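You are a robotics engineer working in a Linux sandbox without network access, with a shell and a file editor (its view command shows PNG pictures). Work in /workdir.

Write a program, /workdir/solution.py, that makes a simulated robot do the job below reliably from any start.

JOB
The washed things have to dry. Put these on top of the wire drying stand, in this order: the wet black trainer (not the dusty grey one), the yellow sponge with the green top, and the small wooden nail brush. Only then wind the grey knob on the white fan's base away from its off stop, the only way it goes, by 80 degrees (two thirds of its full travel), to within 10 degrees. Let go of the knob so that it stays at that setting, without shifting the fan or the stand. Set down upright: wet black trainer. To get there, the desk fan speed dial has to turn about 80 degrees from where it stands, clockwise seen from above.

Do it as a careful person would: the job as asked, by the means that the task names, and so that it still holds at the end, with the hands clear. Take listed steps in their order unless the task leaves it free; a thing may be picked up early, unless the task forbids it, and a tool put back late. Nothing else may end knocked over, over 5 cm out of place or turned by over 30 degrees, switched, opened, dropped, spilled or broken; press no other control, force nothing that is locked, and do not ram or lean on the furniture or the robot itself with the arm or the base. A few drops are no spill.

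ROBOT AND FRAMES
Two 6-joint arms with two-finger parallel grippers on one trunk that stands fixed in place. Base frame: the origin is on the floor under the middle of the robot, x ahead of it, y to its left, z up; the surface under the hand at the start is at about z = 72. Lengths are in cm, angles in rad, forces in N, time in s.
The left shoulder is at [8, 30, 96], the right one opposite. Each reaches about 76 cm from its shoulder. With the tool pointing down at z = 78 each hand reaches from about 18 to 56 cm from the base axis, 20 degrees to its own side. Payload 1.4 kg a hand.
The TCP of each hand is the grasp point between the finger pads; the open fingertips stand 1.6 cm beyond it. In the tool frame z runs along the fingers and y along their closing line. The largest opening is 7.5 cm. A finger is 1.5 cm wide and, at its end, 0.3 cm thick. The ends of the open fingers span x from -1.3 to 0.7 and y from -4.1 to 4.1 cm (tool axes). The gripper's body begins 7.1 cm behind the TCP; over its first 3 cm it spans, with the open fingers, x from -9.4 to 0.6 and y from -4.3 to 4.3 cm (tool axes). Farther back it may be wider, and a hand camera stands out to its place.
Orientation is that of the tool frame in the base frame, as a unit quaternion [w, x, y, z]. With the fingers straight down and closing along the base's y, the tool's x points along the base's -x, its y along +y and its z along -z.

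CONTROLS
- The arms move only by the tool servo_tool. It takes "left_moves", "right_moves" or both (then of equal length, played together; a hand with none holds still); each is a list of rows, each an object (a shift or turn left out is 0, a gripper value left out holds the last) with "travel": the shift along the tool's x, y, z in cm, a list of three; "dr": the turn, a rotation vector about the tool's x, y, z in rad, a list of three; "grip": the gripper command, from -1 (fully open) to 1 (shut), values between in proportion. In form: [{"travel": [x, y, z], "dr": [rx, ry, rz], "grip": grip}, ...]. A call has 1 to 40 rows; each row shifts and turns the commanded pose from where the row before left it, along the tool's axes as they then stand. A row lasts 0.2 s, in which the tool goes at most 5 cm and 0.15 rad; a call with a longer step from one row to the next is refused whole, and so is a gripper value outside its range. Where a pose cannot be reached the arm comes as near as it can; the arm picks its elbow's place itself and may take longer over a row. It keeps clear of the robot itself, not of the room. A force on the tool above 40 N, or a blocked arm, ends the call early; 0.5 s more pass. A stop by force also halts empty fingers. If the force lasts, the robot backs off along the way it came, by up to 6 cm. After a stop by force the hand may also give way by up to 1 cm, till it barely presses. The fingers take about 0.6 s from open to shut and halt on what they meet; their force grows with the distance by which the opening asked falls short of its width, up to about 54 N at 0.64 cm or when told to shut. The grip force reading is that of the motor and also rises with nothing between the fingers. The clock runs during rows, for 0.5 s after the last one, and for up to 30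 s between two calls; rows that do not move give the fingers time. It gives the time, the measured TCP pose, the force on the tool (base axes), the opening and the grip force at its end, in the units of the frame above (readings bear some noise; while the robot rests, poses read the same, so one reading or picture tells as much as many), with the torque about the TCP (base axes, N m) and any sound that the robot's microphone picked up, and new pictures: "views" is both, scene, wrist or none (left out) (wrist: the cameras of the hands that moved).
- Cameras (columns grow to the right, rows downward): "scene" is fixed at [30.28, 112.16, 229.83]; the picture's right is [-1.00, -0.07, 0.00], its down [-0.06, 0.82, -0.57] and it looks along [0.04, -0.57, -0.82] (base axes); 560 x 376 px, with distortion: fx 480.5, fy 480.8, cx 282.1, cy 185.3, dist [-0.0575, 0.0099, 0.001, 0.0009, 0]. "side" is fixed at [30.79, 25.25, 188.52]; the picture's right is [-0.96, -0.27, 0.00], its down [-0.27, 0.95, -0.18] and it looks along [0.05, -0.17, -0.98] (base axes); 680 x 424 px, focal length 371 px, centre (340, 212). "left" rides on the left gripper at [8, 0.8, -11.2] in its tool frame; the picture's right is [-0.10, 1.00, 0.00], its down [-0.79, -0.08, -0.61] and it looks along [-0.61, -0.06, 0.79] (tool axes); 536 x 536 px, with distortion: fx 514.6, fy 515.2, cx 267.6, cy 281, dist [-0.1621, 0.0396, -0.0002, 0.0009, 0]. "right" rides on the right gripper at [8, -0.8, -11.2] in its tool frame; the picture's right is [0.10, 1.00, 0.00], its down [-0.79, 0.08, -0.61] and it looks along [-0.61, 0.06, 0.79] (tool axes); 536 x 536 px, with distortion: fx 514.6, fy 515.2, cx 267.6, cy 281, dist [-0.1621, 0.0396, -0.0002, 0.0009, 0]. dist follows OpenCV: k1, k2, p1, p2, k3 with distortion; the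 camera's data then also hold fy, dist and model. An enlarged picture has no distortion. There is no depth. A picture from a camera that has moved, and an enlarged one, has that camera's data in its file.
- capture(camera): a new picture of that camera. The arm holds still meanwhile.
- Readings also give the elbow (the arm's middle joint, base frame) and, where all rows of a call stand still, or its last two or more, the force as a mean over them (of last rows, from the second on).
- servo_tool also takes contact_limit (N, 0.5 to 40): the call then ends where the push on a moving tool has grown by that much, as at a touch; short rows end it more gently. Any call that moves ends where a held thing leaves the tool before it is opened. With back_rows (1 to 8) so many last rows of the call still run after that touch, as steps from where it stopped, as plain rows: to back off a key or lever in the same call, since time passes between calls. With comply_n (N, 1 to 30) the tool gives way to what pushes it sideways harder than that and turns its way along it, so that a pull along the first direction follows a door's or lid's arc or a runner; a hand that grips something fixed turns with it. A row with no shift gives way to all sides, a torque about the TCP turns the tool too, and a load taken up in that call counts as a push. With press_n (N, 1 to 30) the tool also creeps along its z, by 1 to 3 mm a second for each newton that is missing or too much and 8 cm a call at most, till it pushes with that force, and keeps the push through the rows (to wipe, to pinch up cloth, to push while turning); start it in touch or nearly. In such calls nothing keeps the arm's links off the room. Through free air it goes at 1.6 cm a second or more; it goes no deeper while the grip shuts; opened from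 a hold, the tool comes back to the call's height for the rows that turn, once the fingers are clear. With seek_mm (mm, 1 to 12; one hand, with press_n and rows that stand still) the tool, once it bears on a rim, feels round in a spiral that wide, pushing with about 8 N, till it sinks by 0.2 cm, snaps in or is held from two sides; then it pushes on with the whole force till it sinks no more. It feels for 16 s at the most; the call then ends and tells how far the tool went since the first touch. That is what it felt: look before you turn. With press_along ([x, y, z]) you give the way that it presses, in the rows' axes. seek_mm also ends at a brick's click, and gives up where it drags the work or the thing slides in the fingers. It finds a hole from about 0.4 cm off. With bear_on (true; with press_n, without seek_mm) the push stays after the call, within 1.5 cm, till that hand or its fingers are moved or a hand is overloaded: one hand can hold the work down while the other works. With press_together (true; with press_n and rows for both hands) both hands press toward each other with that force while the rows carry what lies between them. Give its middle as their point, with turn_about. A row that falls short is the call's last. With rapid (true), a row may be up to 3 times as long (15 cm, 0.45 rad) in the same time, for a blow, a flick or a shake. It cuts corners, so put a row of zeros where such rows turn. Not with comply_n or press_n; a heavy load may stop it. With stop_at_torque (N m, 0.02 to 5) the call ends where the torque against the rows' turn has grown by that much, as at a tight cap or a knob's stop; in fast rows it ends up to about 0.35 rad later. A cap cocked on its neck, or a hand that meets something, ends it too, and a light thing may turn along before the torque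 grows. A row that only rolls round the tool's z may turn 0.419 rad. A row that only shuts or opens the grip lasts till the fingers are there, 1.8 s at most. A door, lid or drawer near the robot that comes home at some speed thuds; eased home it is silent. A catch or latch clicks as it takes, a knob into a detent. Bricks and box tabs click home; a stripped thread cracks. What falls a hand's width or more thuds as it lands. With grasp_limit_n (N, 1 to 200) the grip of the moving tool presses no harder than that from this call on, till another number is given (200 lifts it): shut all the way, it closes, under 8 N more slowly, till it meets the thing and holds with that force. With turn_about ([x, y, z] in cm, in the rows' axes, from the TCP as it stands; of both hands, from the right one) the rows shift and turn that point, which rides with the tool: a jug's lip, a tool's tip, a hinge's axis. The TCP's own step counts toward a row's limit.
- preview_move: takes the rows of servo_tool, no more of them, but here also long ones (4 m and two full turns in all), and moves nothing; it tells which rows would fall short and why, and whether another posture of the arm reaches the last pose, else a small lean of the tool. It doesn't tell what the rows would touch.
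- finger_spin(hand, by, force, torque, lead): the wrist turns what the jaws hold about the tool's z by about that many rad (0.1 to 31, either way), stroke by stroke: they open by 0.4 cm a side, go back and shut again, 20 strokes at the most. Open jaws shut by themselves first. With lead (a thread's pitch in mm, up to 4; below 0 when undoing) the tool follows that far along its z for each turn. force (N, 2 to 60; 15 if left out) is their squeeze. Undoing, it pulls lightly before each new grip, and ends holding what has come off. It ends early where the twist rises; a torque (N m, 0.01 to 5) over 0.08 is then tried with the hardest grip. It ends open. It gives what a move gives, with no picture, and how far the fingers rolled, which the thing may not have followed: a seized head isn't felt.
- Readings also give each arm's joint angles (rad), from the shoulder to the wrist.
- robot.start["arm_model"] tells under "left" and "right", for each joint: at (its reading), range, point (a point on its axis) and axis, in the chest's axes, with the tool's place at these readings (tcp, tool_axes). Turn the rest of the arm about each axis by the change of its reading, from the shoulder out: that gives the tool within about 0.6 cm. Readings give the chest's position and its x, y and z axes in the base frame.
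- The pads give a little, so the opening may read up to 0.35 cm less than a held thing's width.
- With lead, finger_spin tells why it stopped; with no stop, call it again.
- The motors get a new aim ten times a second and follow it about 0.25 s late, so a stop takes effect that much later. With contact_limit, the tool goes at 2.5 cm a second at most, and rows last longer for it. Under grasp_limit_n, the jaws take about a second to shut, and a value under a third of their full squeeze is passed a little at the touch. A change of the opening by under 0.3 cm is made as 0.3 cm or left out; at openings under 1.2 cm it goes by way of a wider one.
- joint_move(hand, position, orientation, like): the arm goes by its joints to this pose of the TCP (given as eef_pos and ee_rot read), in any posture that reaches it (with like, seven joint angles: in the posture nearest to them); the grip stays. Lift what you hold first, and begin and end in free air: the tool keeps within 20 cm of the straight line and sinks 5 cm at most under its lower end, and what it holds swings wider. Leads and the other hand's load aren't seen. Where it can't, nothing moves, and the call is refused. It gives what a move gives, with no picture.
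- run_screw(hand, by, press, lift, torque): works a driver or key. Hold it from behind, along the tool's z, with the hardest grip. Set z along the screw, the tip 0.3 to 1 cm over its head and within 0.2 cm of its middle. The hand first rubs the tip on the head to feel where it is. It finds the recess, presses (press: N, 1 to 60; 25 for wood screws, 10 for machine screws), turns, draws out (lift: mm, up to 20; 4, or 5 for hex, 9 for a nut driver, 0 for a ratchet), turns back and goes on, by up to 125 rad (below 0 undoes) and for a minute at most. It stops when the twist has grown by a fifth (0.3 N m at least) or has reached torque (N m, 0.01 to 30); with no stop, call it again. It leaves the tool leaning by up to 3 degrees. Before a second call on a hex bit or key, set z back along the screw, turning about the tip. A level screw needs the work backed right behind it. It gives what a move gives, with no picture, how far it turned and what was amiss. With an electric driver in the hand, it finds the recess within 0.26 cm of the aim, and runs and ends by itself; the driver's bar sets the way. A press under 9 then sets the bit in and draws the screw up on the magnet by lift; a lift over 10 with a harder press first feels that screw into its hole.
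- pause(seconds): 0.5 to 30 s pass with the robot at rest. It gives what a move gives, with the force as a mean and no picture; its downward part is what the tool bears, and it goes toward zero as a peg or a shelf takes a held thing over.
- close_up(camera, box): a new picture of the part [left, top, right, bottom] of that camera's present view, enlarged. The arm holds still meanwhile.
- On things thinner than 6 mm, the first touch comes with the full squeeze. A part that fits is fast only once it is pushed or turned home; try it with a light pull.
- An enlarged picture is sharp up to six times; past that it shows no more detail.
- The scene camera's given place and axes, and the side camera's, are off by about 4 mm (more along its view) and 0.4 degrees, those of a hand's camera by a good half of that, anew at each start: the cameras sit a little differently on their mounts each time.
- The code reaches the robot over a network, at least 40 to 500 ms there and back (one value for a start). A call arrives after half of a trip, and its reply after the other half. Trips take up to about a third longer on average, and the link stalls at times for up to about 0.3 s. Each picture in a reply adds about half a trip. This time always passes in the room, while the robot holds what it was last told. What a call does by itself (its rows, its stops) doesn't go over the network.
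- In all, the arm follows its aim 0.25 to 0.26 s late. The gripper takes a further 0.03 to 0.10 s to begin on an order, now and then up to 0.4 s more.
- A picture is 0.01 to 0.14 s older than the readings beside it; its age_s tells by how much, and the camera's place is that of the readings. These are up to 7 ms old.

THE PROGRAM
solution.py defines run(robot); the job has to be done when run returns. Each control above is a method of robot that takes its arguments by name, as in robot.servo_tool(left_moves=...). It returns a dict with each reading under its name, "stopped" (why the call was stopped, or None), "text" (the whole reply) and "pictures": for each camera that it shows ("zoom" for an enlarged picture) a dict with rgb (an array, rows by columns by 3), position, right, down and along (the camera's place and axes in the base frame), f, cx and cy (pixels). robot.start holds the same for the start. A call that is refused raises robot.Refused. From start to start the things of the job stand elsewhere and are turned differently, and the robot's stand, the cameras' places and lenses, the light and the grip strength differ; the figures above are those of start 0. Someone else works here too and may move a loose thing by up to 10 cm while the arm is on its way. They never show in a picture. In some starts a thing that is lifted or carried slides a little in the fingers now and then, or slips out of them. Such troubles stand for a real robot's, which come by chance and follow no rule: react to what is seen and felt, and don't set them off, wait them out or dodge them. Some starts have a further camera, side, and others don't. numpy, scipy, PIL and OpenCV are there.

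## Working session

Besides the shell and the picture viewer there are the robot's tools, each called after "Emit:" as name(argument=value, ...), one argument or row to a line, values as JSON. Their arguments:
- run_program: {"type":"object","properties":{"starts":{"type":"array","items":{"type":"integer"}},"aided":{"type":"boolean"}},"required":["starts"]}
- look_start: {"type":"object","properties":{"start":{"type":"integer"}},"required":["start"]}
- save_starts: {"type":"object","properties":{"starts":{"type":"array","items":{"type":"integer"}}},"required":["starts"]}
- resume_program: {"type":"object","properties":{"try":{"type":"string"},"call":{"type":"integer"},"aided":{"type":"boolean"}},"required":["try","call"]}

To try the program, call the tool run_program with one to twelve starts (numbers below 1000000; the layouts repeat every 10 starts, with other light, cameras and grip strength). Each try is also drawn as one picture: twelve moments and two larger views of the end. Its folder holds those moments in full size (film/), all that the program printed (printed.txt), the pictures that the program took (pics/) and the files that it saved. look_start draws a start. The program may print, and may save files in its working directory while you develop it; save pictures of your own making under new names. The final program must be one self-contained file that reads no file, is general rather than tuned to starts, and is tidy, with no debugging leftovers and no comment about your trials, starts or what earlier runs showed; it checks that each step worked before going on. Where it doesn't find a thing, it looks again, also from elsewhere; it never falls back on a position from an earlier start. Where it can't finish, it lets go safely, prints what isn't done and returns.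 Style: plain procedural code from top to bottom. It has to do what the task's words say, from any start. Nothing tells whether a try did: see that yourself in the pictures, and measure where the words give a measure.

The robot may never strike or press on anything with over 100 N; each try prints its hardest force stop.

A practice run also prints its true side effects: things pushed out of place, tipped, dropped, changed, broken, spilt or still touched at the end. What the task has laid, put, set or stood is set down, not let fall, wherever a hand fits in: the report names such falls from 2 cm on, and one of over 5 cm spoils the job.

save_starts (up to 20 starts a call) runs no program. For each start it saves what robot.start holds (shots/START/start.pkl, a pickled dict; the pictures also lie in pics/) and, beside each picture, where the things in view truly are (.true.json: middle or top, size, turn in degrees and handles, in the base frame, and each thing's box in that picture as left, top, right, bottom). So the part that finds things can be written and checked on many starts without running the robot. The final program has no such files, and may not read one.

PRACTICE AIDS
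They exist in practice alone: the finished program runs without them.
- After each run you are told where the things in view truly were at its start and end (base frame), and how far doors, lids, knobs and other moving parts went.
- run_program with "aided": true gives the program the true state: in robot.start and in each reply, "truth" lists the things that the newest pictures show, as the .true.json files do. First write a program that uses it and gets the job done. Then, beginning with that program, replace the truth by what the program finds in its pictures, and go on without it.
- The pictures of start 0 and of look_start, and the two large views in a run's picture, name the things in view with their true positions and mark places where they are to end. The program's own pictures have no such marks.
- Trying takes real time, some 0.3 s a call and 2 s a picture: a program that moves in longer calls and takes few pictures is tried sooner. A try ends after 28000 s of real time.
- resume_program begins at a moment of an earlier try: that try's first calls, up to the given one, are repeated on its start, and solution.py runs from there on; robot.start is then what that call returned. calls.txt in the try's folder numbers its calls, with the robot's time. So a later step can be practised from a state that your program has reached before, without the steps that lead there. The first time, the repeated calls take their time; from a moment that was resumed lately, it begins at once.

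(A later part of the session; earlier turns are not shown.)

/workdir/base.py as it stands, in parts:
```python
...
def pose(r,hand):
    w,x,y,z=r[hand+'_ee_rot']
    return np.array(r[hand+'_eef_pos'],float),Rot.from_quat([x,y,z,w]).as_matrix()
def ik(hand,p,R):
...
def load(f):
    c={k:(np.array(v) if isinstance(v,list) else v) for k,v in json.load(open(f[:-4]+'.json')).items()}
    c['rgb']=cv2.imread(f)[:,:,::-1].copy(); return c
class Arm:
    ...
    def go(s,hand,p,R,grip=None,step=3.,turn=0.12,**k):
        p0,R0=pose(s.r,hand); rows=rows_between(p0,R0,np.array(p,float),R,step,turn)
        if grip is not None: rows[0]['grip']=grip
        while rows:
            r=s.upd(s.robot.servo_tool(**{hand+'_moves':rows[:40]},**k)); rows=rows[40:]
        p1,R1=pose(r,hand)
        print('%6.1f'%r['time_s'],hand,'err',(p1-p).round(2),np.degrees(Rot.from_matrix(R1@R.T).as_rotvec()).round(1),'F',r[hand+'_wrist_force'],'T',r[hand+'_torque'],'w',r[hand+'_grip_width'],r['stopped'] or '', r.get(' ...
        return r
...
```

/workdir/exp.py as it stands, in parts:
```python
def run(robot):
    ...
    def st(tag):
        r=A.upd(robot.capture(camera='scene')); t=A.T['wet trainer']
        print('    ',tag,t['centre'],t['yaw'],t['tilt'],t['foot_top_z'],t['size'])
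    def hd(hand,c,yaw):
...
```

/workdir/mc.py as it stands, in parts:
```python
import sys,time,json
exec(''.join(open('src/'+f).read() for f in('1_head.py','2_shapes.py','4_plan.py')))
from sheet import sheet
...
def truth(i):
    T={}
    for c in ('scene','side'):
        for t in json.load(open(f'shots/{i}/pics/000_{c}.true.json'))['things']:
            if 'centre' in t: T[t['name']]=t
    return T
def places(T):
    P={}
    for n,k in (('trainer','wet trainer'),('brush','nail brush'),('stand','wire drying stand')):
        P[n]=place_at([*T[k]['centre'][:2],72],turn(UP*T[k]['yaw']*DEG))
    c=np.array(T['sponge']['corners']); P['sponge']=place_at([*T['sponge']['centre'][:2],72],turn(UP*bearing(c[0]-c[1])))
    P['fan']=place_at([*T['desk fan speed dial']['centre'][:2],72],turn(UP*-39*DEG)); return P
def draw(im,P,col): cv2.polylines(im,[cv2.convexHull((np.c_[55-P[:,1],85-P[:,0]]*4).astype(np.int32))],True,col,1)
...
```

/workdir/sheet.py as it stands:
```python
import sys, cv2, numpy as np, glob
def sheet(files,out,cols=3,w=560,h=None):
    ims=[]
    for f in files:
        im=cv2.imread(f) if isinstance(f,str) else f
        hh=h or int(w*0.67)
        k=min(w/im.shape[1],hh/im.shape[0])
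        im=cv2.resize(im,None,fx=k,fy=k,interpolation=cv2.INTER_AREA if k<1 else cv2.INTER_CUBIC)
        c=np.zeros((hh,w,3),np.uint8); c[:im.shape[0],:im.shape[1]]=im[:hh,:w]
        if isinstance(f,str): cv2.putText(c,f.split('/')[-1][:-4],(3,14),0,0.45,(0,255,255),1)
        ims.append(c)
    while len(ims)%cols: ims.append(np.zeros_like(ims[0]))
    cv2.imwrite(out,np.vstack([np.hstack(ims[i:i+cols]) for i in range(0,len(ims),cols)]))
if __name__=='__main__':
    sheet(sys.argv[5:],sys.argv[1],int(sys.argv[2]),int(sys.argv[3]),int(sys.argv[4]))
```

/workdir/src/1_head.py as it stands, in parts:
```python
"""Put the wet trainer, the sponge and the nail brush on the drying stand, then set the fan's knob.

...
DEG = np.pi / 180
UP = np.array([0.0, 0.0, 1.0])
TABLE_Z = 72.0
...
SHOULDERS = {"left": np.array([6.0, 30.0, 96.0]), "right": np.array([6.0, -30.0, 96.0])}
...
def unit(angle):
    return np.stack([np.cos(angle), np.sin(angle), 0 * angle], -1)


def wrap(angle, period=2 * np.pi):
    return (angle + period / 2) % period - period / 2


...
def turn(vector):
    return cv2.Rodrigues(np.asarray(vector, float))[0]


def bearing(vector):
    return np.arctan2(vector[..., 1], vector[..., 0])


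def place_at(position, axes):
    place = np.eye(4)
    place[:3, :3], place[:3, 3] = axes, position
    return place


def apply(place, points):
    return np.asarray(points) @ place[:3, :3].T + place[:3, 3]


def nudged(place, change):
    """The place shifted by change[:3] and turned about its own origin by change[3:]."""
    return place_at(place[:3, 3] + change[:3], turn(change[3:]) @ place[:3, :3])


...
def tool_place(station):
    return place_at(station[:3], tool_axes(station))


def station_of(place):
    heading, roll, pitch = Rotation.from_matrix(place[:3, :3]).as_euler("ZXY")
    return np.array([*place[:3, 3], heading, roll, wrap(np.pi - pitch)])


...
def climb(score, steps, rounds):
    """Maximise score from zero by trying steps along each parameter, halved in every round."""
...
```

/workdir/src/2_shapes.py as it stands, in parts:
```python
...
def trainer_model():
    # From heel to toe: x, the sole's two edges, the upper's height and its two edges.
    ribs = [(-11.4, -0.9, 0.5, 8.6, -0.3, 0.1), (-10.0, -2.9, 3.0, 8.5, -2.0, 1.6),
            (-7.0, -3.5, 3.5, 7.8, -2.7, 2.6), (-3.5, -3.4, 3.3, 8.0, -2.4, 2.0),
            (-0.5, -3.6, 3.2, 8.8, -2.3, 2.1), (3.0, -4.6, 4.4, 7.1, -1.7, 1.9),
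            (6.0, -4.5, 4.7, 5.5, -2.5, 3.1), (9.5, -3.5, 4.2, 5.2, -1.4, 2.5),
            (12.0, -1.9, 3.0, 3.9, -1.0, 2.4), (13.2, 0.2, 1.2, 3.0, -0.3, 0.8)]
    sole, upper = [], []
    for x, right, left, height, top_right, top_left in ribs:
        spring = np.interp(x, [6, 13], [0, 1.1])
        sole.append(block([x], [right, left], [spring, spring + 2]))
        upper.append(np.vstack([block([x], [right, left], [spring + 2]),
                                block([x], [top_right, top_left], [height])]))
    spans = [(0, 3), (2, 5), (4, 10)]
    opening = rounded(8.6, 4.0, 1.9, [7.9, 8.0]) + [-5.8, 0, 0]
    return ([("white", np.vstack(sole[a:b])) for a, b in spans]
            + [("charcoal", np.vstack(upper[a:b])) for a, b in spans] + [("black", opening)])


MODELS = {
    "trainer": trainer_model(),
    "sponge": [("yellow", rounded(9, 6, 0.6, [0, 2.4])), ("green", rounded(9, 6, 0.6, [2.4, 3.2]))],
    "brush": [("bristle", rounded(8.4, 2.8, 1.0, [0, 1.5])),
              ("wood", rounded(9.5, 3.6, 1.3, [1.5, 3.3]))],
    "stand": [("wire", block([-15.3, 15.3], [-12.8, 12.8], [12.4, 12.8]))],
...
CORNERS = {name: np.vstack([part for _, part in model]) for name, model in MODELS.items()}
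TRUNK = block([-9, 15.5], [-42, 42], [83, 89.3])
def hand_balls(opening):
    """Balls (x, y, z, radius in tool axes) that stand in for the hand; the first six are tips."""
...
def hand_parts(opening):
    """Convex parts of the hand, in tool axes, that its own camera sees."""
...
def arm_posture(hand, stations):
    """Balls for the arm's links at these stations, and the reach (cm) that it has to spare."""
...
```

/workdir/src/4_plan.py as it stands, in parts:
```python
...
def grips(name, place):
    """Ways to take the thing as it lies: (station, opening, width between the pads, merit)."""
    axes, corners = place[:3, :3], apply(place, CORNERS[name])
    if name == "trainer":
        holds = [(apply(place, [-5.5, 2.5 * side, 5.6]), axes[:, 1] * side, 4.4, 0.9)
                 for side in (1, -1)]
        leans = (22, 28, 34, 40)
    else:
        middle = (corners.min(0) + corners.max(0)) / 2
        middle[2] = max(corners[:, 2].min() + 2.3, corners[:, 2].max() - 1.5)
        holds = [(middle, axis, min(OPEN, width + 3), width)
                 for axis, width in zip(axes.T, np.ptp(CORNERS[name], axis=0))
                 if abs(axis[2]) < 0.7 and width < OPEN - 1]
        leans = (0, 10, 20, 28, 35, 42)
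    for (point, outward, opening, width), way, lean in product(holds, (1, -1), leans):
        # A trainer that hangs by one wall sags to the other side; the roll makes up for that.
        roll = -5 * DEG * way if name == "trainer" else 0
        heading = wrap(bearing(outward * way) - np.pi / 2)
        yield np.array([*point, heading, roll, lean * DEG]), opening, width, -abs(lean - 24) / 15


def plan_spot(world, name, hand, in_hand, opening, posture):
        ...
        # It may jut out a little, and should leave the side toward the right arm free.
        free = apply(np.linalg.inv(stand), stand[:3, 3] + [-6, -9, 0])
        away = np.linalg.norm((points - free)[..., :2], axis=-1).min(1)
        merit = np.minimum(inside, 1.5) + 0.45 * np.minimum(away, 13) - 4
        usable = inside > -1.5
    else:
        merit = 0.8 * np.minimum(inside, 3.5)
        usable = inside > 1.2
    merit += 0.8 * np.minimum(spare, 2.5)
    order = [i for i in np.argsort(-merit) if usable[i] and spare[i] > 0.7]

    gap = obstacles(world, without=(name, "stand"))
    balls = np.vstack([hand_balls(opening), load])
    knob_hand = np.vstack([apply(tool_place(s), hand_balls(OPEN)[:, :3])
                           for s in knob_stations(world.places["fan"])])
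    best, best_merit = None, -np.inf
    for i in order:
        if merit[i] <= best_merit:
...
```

View /workdir/v/a.png

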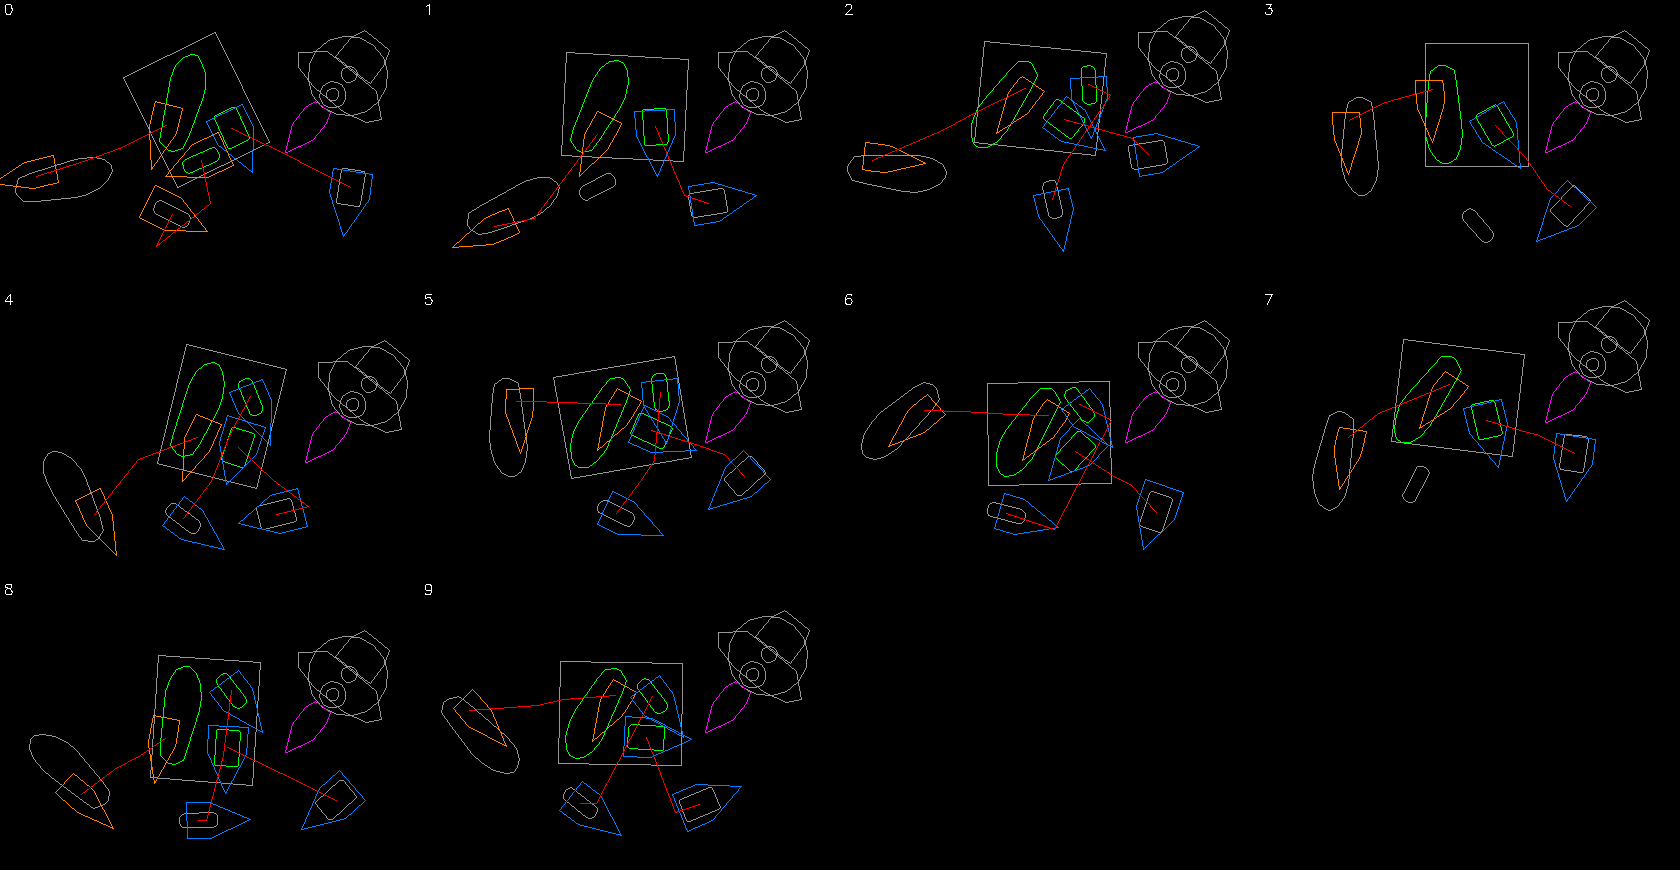

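```bash
cd /workdir && python3 - <<'E'
s=open('src/4_plan.py').read()
a=s.index("    if name == \"trainer\":\n        # It may jut"); b=s.index("    merit += 0.8 * np.minimum(spare, 2.5)")
s=s[:a]+'''    # The first things leave free the corner that is easiest to reach. A trainer may jut out.
    free = np.clip(apply(np.linalg.inv(stand), [30, -18, TABLE_Z]), [-10, -7.5, 0], [10, 7.5, 0])
    away = np.linalg.norm((points - free)[..., :2], axis=-1).min(1)
    least, ample, leave = {"trainer": (-1.5, 1.0, 15), "sponge": (1, 2.5, 8), "brush": (1, 3, 0)}[name]
    merit = np.minimum(inside, ample) + 0.5 * np.minimum(away - leave, 0)
'''+s[b:]
s=s.replace("if usable[i] and spare[i] > 0.7","if inside[i] > least and spare[i] > 0.7").replace("merit += 0.8 * np.minimum(spare, 2.5)","merit += np.minimum(spare, 2)")
s=s.replace("leans = (0, 10, 20, 28, 35, 42)","leans = (0, 10, 20, 28, 35, 42)").replace("[:10]:","[:12]:")
open('src/4_plan.py','w').write(s)
E
python3 mc.py 12 0
```

```text
0 | tr l l22 g6.0 m1.8 z94 | sp r l28 g5.8 m2.0 z91 | br l l10 g3.1 m2.1 z91 | knob | [1.7, 4.2, 0.4, 4.0] | 6.5 | 8s
1 | tr l l22 g6.0 m2.7 z94 | sp r l42 g4.9 m4.0 z91 | br l l42 g2.7 m3.7 z93 | knob | [2.0, 5.9, 2.1, 4.1] | 6.5 | 11s
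2 | tr l l40 g5.0 m0.0 z94 | sp r l42 g4.9 m2.9 z92 | br l l28 g5.8 m2.9 z96 | knob | [3.0, 7.1, 3.4, 4.3] | 4.2 | 7s
3 | tr l l40 g5.0 m0.2 z94 | sp r l42 g4.9 m4.5 z94 | br l l28 g5.8 m3.9 z91 | knob | [1.2, 5.2, 1.1, 3.5] | 6.5 | 10s
4 | tr l l22 g4.2 m1.8 z94 | sp r l28 g3.3 m4.5 z91 | br l l28 g5.8 m4.5 z91 | knob | [4.2, 10.1, 5.4, 6.5] | 7.3 | 10s
5 | tr l l34 g5.4 m2.7 z94 | sp r l42 g4.9 m4.4 z96 | br l l20 g4.9 m4.4 z93 | knob | [1.8, 5.7, 0.8, 4.1] | 6.5 | 9s
6 | tr l l28 g5.8 m2.6 z94 | sp r l10 g5.1 m2.7 z94 | br r l42 g1.0 m2.7 z103 | knob | [0.7, 5.2, 0.5, 3.5] | 6.5 | 7s
7 | tr l l40 g5.0 m2.1 z94 | sp r l42 g4.9 m4.0 z91 | br l l28 g5.7 m3.9 z94 | knob | [3.4, 7.4, 3.8, 4.3] | 4.2 | 7s
8 | tr l l28 g5.8 m2.7 z94 | sp r l28 g5.8 m4.5 z91 | br l l20 g5.8 m5.0 z92 | knob | [3.6, 8.0, 4.4, 4.3] | 6.2 | 14s
9 | tr l l34 g5.4 m2.8 z94 | sp r l35 g5.4 m4.4 z91 | br l l35 g5.2 m4.8 z91 | knob | [2.8, 6.7, 2.7, 4.3] | 6.5 | 18s
10 | tr l l22 g5.2 m1.6 z94 | sp r l28 g5.8 m1.6 z91 | brush NO GRIP | knob | [2.7, 5.5, 0.9, 5.1] | 6.5 | 10s
11 | tr l l22 g5.8 m2.7 z94 | sp r l35 g5.4 m2.3 z91 | br l l35 g5.4 m2.1 z99 | knob | [1.2, 5.2, 1.2, 3.5] | 6.5 | 12s
```

View /workdir/v/a.png

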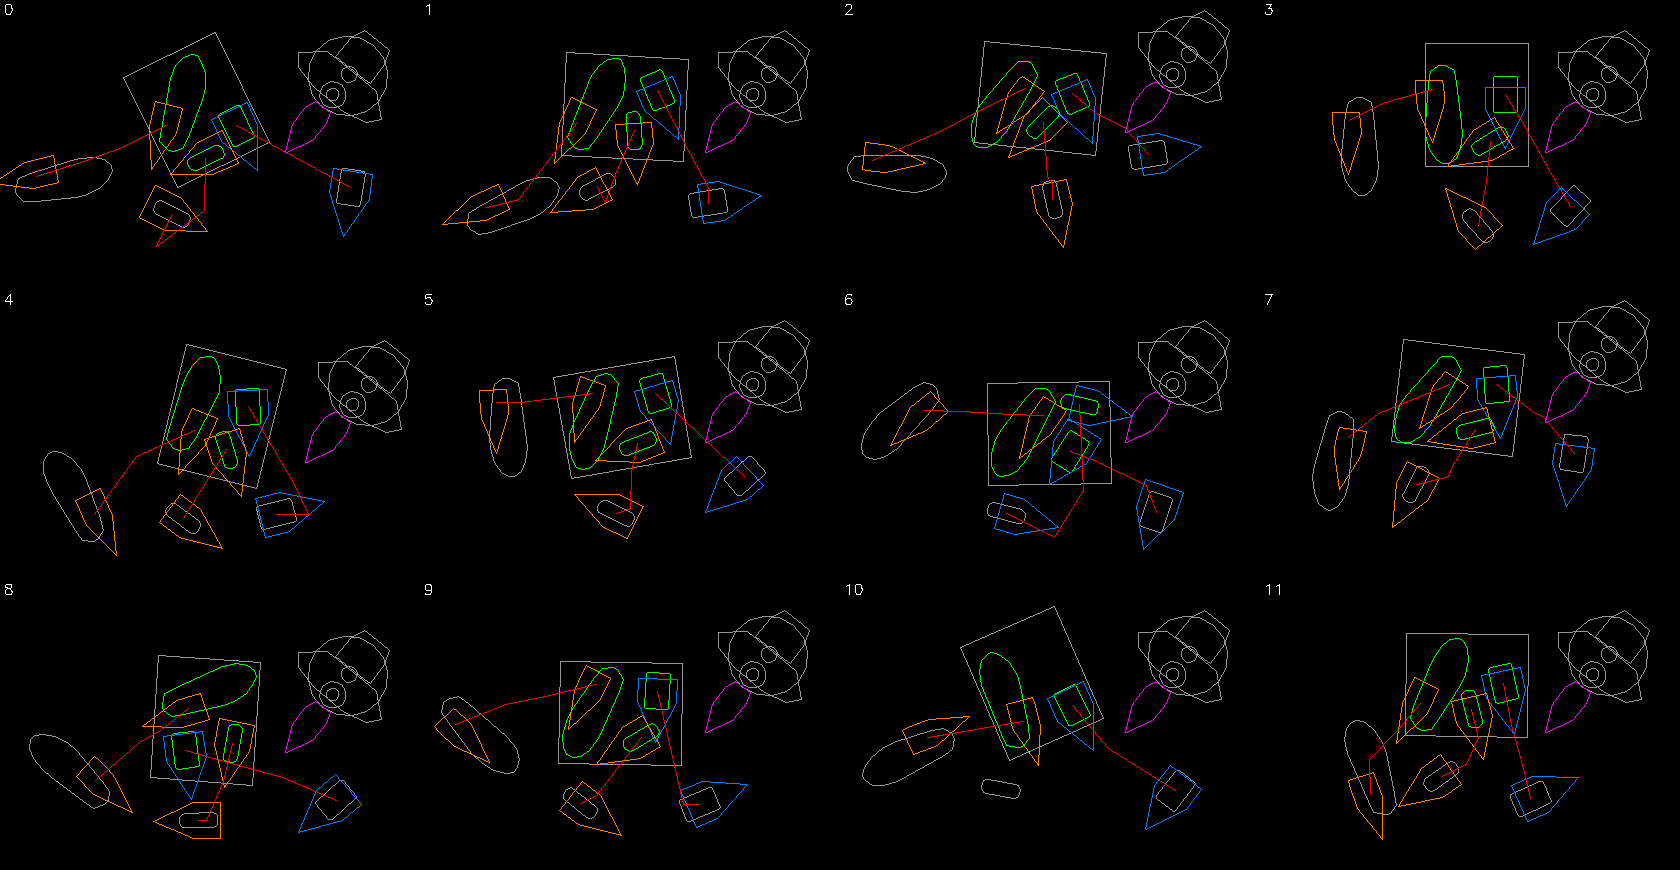

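```bash
cd /workdir && cat > src/3_vision.py <<'E'
# ---------------------------------------------------------------- seeing

COLOURS = ["white", "charcoal", "black", "yellow", "green", "bristle", "wood", "wire", "grey", "cage"]
KEY_COLOURS = {"trainer": ["charcoal"], "sponge": ["green", "yellow"], "brush": ["wood"],
               "stand": ["wire"], "fan": ["white"]}
VIEW_RADII = {"trainer": 24, "sponge": 14, "brush": 14, "stand": 32, "fan": 32}


def project(picture, points):
    """Where points lie in a picture, lens distortion included."""
    offset = points - picture["position"]
    depth = np.maximum(offset @ picture["along"], 1e-3)
    x, y = offset @ picture["right"] / depth, offset @ picture["down"] / depth
    k1, k2, p1, p2, k3 = picture.get("dist", np.zeros(5))
    r2 = np.minimum(x * x + y * y, 1.2)
    gain = 1 + r2 * (k1 + r2 * (k2 + r2 * k3))
    x, y = (x * gain + 2 * p1 * x * y + p2 * (r2 + 2 * x * x),
            y * gain + 2 * p2 * x * y + p1 * (r2 + 2 * y * y))
    return np.stack([picture["cx"] + picture["f"] * x,
                     picture["cy"] + picture.get("fy", picture["f"]) * y], -1)


def fill(view, image, points, value):
    """Paint the outline of a convex solid into an image of this view."""
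    seen = (points - view.position) @ view.lens
    pixels = (16 * seen[:, :2] / np.maximum(seen[:, 2:], 1.0)).astype(np.int32)
    if seen[:, 2].max() > 1:
        cv2.fillConvexPoly(image, cv2.convexHull(pixels), value, shift=4)


def ground(view, height):
    """The point at this height that each pixel of the view looks at."""
    reach = (height - view.position[2]) / np.minimum(view.rays[..., 2:], -1e-3)
    return view.position + view.rays * reach


def within(points, xs, ys):
    x, y = points[..., 0], points[..., 1]
    return (x > xs[0]) & (x < xs[1]) & (y > ys[0]) & (y < ys[1])


def disc(radius):
    return cv2.getStructuringElement(cv2.MORPH_ELLIPSE, (2 * max(1, round(radius)) + 1,) * 2)


def robot_mask(world, view):
    mask = np.zeros(view.rays.shape[:2], np.uint8)
    for hand in SHOULDERS:
        at, opening = station(world, hand), world.readings[hand + "_grip_width"]
        if np.linalg.norm(at[:3] - view.position) < 15:
            own = np.zeros_like(mask)
            for part in hand_parts(opening):
                fill(view, own, apply(tool_place(at), part), 1)
            mask |= cv2.dilate(own, disc(0.018 * view.focal))
            continue
        balls = hand_balls(opening)
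        centres = np.vstack([apply(tool_place(at), balls[:, :3]), arm_posture(hand, at[None])[0][0]])
        radii = np.pad(balls[:, 3] + 1.3, (0, len(centres) - len(balls)), constant_values=5.5)
        for centre, radius in zip(centres, radii):
            fill(view, mask, centre + radius * unit(np.arange(12) * 30 * DEG) @ view.axes, 1)
    fill(view, mask, TRUNK, 1)
    return mask


def grade_colours(view, rgb):
    """For each colour, how much each pixel looks like it (-1 to 1), judged against the table."""
    def above(value, limit, width):
        return np.clip((value - limit) / width, -1, 1)

    def every(*grades):
        return np.min(grades, 0)

    logs = np.log(cv2.GaussianBlur(rgb, (0, 0), 0.8) + 6)
    tones = np.dstack([logs[..., 0] - logs[..., 1], logs[..., 2] - logs[..., 1], logs[..., 1]])
    table = view.valid & within(ground(view, TABLE_Z), (24, 75), (-42, 70))
    samples = tones[table if table.sum() > 200 else view.valid]
    pinkness = samples[:, 0] + samples[:, 1]
    reference = np.median(samples[pinkness >= np.percentile(pinkness, 45)], 0)
    red, blue, light = np.moveaxis(tones - reference, -1, 0)

    black = above(-light, 0.95, 0.3)
    white = every(above(light, 0.5, 0.2), above(-red, 0.07, 0.05), above(blue, -0.2, 0.08))
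    wood = every(above(light, 0.3, 0.2), above(-blue, 0.1, 0.07), above(blue, -0.7, 0.1))
    thin = cv2.morphologyEx(np.log(rgb[..., 1] + 6), cv2.MORPH_TOPHAT, disc(0.6 * view.scale))
    wires = cv2.morphologyEx(thin, cv2.MORPH_CLOSE, disc(1.1 * view.scale))
    wires = cv2.morphologyEx(wires, cv2.MORPH_OPEN, disc(1.1 * view.scale))
    view.light = light
    return {
        "white": white,
        "charcoal": every(np.maximum(above(-red, 0.1, 0.05), black), above(-light, -0.3, 0.25),
                          above(red, -0.45, 0.1)),
        "black": black,
        "yellow": every(above(-blue, 0.5, 0.2), above(-red, -0.15, 0.1)),
        "green": every(above(-red, 0.42, 0.12), above(-blue, 0.05, 0.1)),
        "bristle": 0.3 * np.maximum(wood, white),
        "wood": wood,
        "wire": above(wires, 0.16, 0.08),
        "grey": -white,
        "cage": np.maximum(above(wires, 0.16, 0.08), above(light, 0.4, 0.2)),
    }


def make_view(world, picture, centre, radius, size=220):
    """Re-aim a picture at a ball of this radius, undistorted, with the robot masked out."""
    position = np.array(picture["position"], float)
    distance = np.linalg.norm(centre - position)
    along = (centre - position) / distance
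    right = np.cross(picture["down"], along)
    right /= np.linalg.norm(right)
    axes = np.array([right, np.cross(along, right), along])
    scale, middle = size / 2 / radius, (size - 1) / 2
    focal = scale * distance
    rows, columns = (np.mgrid[:size, :size] - middle) / focal
    view = SimpleNamespace(position=position, axes=axes, scale=scale, focal=focal,
                           lens=axes.T @ [[focal, 0, 0], [0, focal, 0], [middle, middle, 1]],
                           rays=np.dstack([columns, rows, np.ones_like(rows)]) @ axes)
    pixels = project(picture, position + view.rays).astype(np.float32)
    height, width = picture["rgb"].shape[:2]
    view.valid = within(pixels, (1, width - 2), (1, height - 2)) & (robot_mask(world, view) == 0)
    if view.valid.sum() < 500:
        return None
    smooth = cv2.GaussianBlur(picture["rgb"].astype(np.float32), (0, 0), 0.4 * picture["f"] / focal)
    view.rgb = cv2.remap(smooth, pixels, None, cv2.INTER_LINEAR, borderMode=cv2.BORDER_REPLICATE)
    grades = grade_colours(view, view.rgb)
    view.grades = np.array([0 * view.light] + [grades[colour] for colour in COLOURS], np.float32)
    return view


def visible(world, view, name):
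    """The pixels in which neither the robot nor another known thing hides this one."""
    covered = np.zeros(view.valid.shape, np.uint8)
    for other, place in world.places.items():
        if other != name and other != "stand" and (name == "stand" or other == "fan"):
            for _, part in MODELS[other]:
                fill(view, covered, apply(place, part), 1)
    return view.valid & (cv2.dilate(covered, disc(view.scale)) == 0)


def paint(view, name, place):
    """An image that holds, for each pixel, the colour of the model's part seen there."""
    labels = np.zeros(view.valid.shape, np.uint8)
    from_above = (view.position - place[:3, 3]) @ place[:3, 2] > 0
    for colour, part in MODELS[name][::1 if from_above else -1]:
        fill(view, labels, apply(place, part), 1 + COLOURS.index(colour))
    return labels


def fit(world, views, name, guesses, steps, rounds=4):
    """Move each guessed place until the model covers its colours; return the best and its quality.

    The quality (up to 1) tells how well the thing stands out from what lies around it.
    """
    masks = [visible(world, view, name) for view in views]
    grades = [(view.grades * mask).ravel() for view, mask in zip(views, masks)]
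    pixels = np.arange(masks[0].size)

    def cover(place):
        return sum(grade[paint(view, name, place).ravel() * np.intp(len(pixels)) + pixels].sum()
                   for view, grade in zip(views, grades))

    def settle(place, steps, rounds):
        change, value = climb(lambda change: cover(nudged(place, change)), steps, rounds)
        return value, nudged(place, change)

    rough = sorted((settle(guess, steps, 2) for guess in guesses), key=lambda pair: -pair[0])
    _, place = max((settle(guess, np.array(steps) / 2, rounds) for _, guess in rough[:3]),
                   key=lambda pair: pair[0])
    inner, outer, shown = [], [], 0.0
    for view, mask in zip(views, masks):
        labels = paint(view, name, place)
        ring = (cv2.dilate(labels, disc(2 * view.scale)) > 0) & (labels == 0) & mask
        inner.append(np.take_along_axis(view.grades, labels[None], 0)[0][(labels > 0) & mask])
        outer.append(view.grades[[1 + COLOURS.index(c) for c in KEY_COLOURS[name]]].max(0)[ring])
        shown = max(shown, len(inner[-1]) / max(1, np.count_nonzero(labels)))
    inner, outer = np.concatenate(inner), np.concatenate(outer)
    if shown < 0.25 or len(outer) < 50:
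        return place, 0.0
    return place, (inner.mean() - outer.mean()) / 2


def hunches(view, name, height, count):
    """The likeliest points for the thing's middle, at this height, within the arms' range."""
    points = ground(view, height)
    grade = view.grades[[1 + COLOURS.index(c) for c in KEY_COLOURS[name]]].max(0) * view.valid
    width = 0.3 * np.ptp(CORNERS[name][:, 1]) * view.scale
    heat = cv2.GaussianBlur(grade, (0, 0), width) - 0.5 * cv2.GaussianBlur(grade, (0, 0), 3 * width)
    heat[~(view.valid & within(points, (20, 76), (-48, 62)))] = -9
    for _ in range(count):
        peak = np.unravel_index(heat.argmax(), heat.shape)
        if heat[peak] > 0:
            yield points[peak]
        heat[np.linalg.norm(points - points[peak], axis=-1) < 0.45 * VIEW_RADII[name]] = -9


def search(world, pictures, name, middle=np.array([48, 5, TABLE_Z]), radius=60, support=TABLE_Z):
    """Look for a thing, turned any way, in the given part of these pictures."""
    height = support + {"trainer": 5, "sponge": 3, "brush": 3, "stand": 12.6, "fan": 1.5}[name]
    offset = np.array([6.0 if name == "fan" else 0.0, 0, height - support])
    wide = [make_view(world, picture, middle, radius, 360) for picture in pictures]
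    points = []
    for point in (point for view in wide if view for point in hunches(view, name, height, 3)):
        if all(np.linalg.norm(point - other) > 4 for other in points):
            points.append(point)
    best = (None, 0.0)
    for point in points:
        views = [make_view(world, picture, point + UP * 14 * (name == "fan"), VIEW_RADII[name])
                 for picture in pictures]
        turns = [turn(UP * angle * DEG) for angle in range(0, 360 if name in ("trainer", "fan") else 180, 45)]
        guesses = [place_at(point - axes @ offset, axes) for axes in turns]
        if any(views):
            found = fit(world, [v for v in views if v], name, guesses, [2, 2, 0, 0, 0, 0.3])
            best = max(best, found, key=lambda pair: pair[1])
    return best


E
cat > dv.py <<'E'
# offline vision harness
import sys,time,json,pickle,glob
exec(''.join(open('src/'+f).read() for f in('1_head.py','2_shapes.py','3_vision.py','4_plan.py')))
from sheet import sheet
def station(world,hand):
    w,x,y,z=world.readings[hand+'_ee_rot']
    return station_of(place_at(world.readings[hand+'_eef_pos'],Rotation.from_quat([x,y,z,w]).as_matrix()))
KEY={'trainer':'wet trainer','brush':'nail brush','stand':'wire drying stand','sponge':'sponge','fan':'desk fan speed dial'}
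def truth_file(i):
    T={}
    for c in ('scene','side'):
        for t in json.load(open(f'shots/{i}/pics/000_{c}.true.json'))['things']:
            if 'centre' in t: T[t['name']]=t
    return T
def true_place(T,n):
    t=T[KEY[n]]
    if n=='sponge': c=np.array(t['corners']); yaw=bearing(c[0]-c[1]); z=t['top_z']-3.2
    elif n=='fan': yaw=(T['desk fan']['yaw']+90)*DEG; z=72
    else: yaw=t['yaw']*DEG; z=t['foot_top_z'][0]
    return place_at([*t['centre'][:2],z],turn(UP*yaw))
def err(n,P,Q):
    if P is None: return np.array([99,99,99,99.])
    return np.r_[(P-Q)[:3,3],wrap(bearing(P[:3,0])-bearing(Q[:3,0]),2*np.pi if n in('trainer','fan') else np.pi)/DEG]
def show(view,name,place,txt='',grades=None):
    im=np.clip(view.rgb[:,:,::-1]*1.2,0,255).astype(np.uint8); im[~view.valid]//=2
    g=grades or [c for c in dict(MODELS[name])]; G=np.zeros_like(im)
    for k,c in enumerate(g[-3:]): G[...,k]=(view.grades[1+COLOURS.index(c)]*view.valid+1)*127
    if place is not None:
        L=paint(view,name,place); e=cv2.morphologyEx(L,cv2.MORPH_GRADIENT,np.ones((2,2),np.uint8))>0; im[e]=(0,255,0)
    im=np.hstack([im,G]); cv2.putText(im,txt,(2,12),0,.42,(0,255,255)); return im
E
cat > t1.py <<'E'
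exec(open('dv.py').read())
names=sys.argv[1].split(','); cams=sys.argv[2].split(','); N=range(*map(int,sys.argv[3].split(',')))
for n in names:
    E=[];bad=[];t0=time.time()
    for i in N:
        s=pickle.load(open(f'shots/{i}/start.pkl','rb')); T=truth_file(i); Q=true_place(T,n)
        w=SimpleNamespace(readings=s,places={} if n=='fan' else {'fan':true_place(T,'fan')})
        if n=='stand': w.places['trainer']=true_place(T,'trainer')
        P,q=search(w,[s['pictures'][c] for c in cams],n); e=err(n,P,Q); E.append([*e,q])
        if np.hypot(*e[:2])>2 or abs(e[3])>10 or q<.5:
            bad.append((np.hypot(*e[:2])+abs(e[3])/5,i,e.round(1),round(q,2),w,s,P,Q))
    E=np.array(E); ok=(np.hypot(E[:,0],E[:,1])<2)&(abs(E[:,3])<10)
    print(n,'ok',ok.sum(),'/',len(E),'mean',E[ok].mean(0).round(2),'sd',E[ok].std(0).round(2),'qmin',E[ok,4].min().round(2),'%.1fs'%((time.time()-t0)/len(E)))
    ims=[]
    for _,i,e,q,w,s,P,Q in sorted(bad,key=lambda b:-b[0])[:8]:
        print('  ',i,e,q)
        for c in cams:
            v=make_view(w,s['pictures'][c],Q[:3,3]+UP*{'fan':15,'stand':12}.get(n,3),VIEW_RADII[n])
            if v: ims.append(show(v,n,P,f'{i} {c} {e} {q:.2f}'))
    if ims: sheet(ims[:16],f'v/{n}.png',4,440,220)
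E
(python3 t1.py fan,sponge,brush scene,side 0,20 > o1.txt 2>&1 & python3 t1.py stand,trainer scene,side 0,20 > o2.txt 2>&1; wait); cat o1.txt o2.txt
```

```text
fan ok 19 / 20 mean [ 0.1   0.22  0.   -3.61  0.74] sd [0.34 0.41 0.   3.05 0.07] qmin 0.55 0.7s
   6 [  2.7  -9.7  -0.  109.8] 0.51
sponge ok 10 / 20 mean [ 0.02 -0.01 -0.    0.26  0.7 ] sd [0.35 0.26 0.   1.56 0.12] qmin 0.47 0.3s
   5 [-0.4  1.1  0.  88.7] 0.66
   16 [ -0.3   0.4   0.  -89.8] 0.54
   15 [-0.1 -0.6  0.  88.5] 0.82
   12 [ 0.2 -0.2  0.  89.8] 0.74
   2 [ -0.4  -0.    0.  -88.8] 0.7
   1 [ 0.3 -0.   0.  89.1] 0.8
   11 [  0.3  -0.3   0.  -87.8] 0.51
   6 [ 0.1 -0.   0.  89. ] 0.5
brush ok 20 / 20 mean [-0.11  0.06  0.   -0.53  0.65] sd [0.25 0.31 0.   2.39 0.13] qmin 0.4 0.4s
   18 [-0.3  0.2  0.  -7.2] 0.4
   7 [-0.9  0.7  0.  -2.1] 0.45
   17 [-0.1  0.5  0.   2.2] 0.48
stand ok 19 / 20 mean [-0.13 -0.01 -0.    0.08  0.75] sd [0.25 0.29 0.   0.67 0.12] qmin 0.55 0.6s
   0 [7.4 3.5 0.  0. ] 0.27
trainer ok 19 / 20 mean [-0.03 -0.08  0.   -0.38  0.65] sd [0.52 0.45 0.   1.89 0.06] qmin 0.53 0.9s
   11 [ 41.1 -83.5   0.   44.5] 0.55
```

```bash
cd /workdir && python3 - <<'E'
s=open('dv.py').read()
s=s.replace("c=np.array(t['corners']); yaw=bearing(c[0]-c[1]); z=t['top_z']-3.2","c=np.array(t['corners'])[:,:2]; D=(c[:,None]-c).reshape(-1,2); d=np.linalg.norm(D,axis=1); yaw=bearing(D[abs(d-9).argmin()]) if abs(d-9).min()<abs(d-6).min()+.1 else bearing(D[abs(d-6).argmin()])+np.pi/2; z=t['top_z']-3.2")
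open('dv.py','w').write(s)
import cv2,numpy as np
ims=[cv2.imread(f'v/{n}.png')[:220*k] for n,k in (('fan',1),('stand',1),('trainer',1),('brush',2))]
cv2.imwrite('v/a.png',np.vstack(ims))
E
```

```text
(no output)
```

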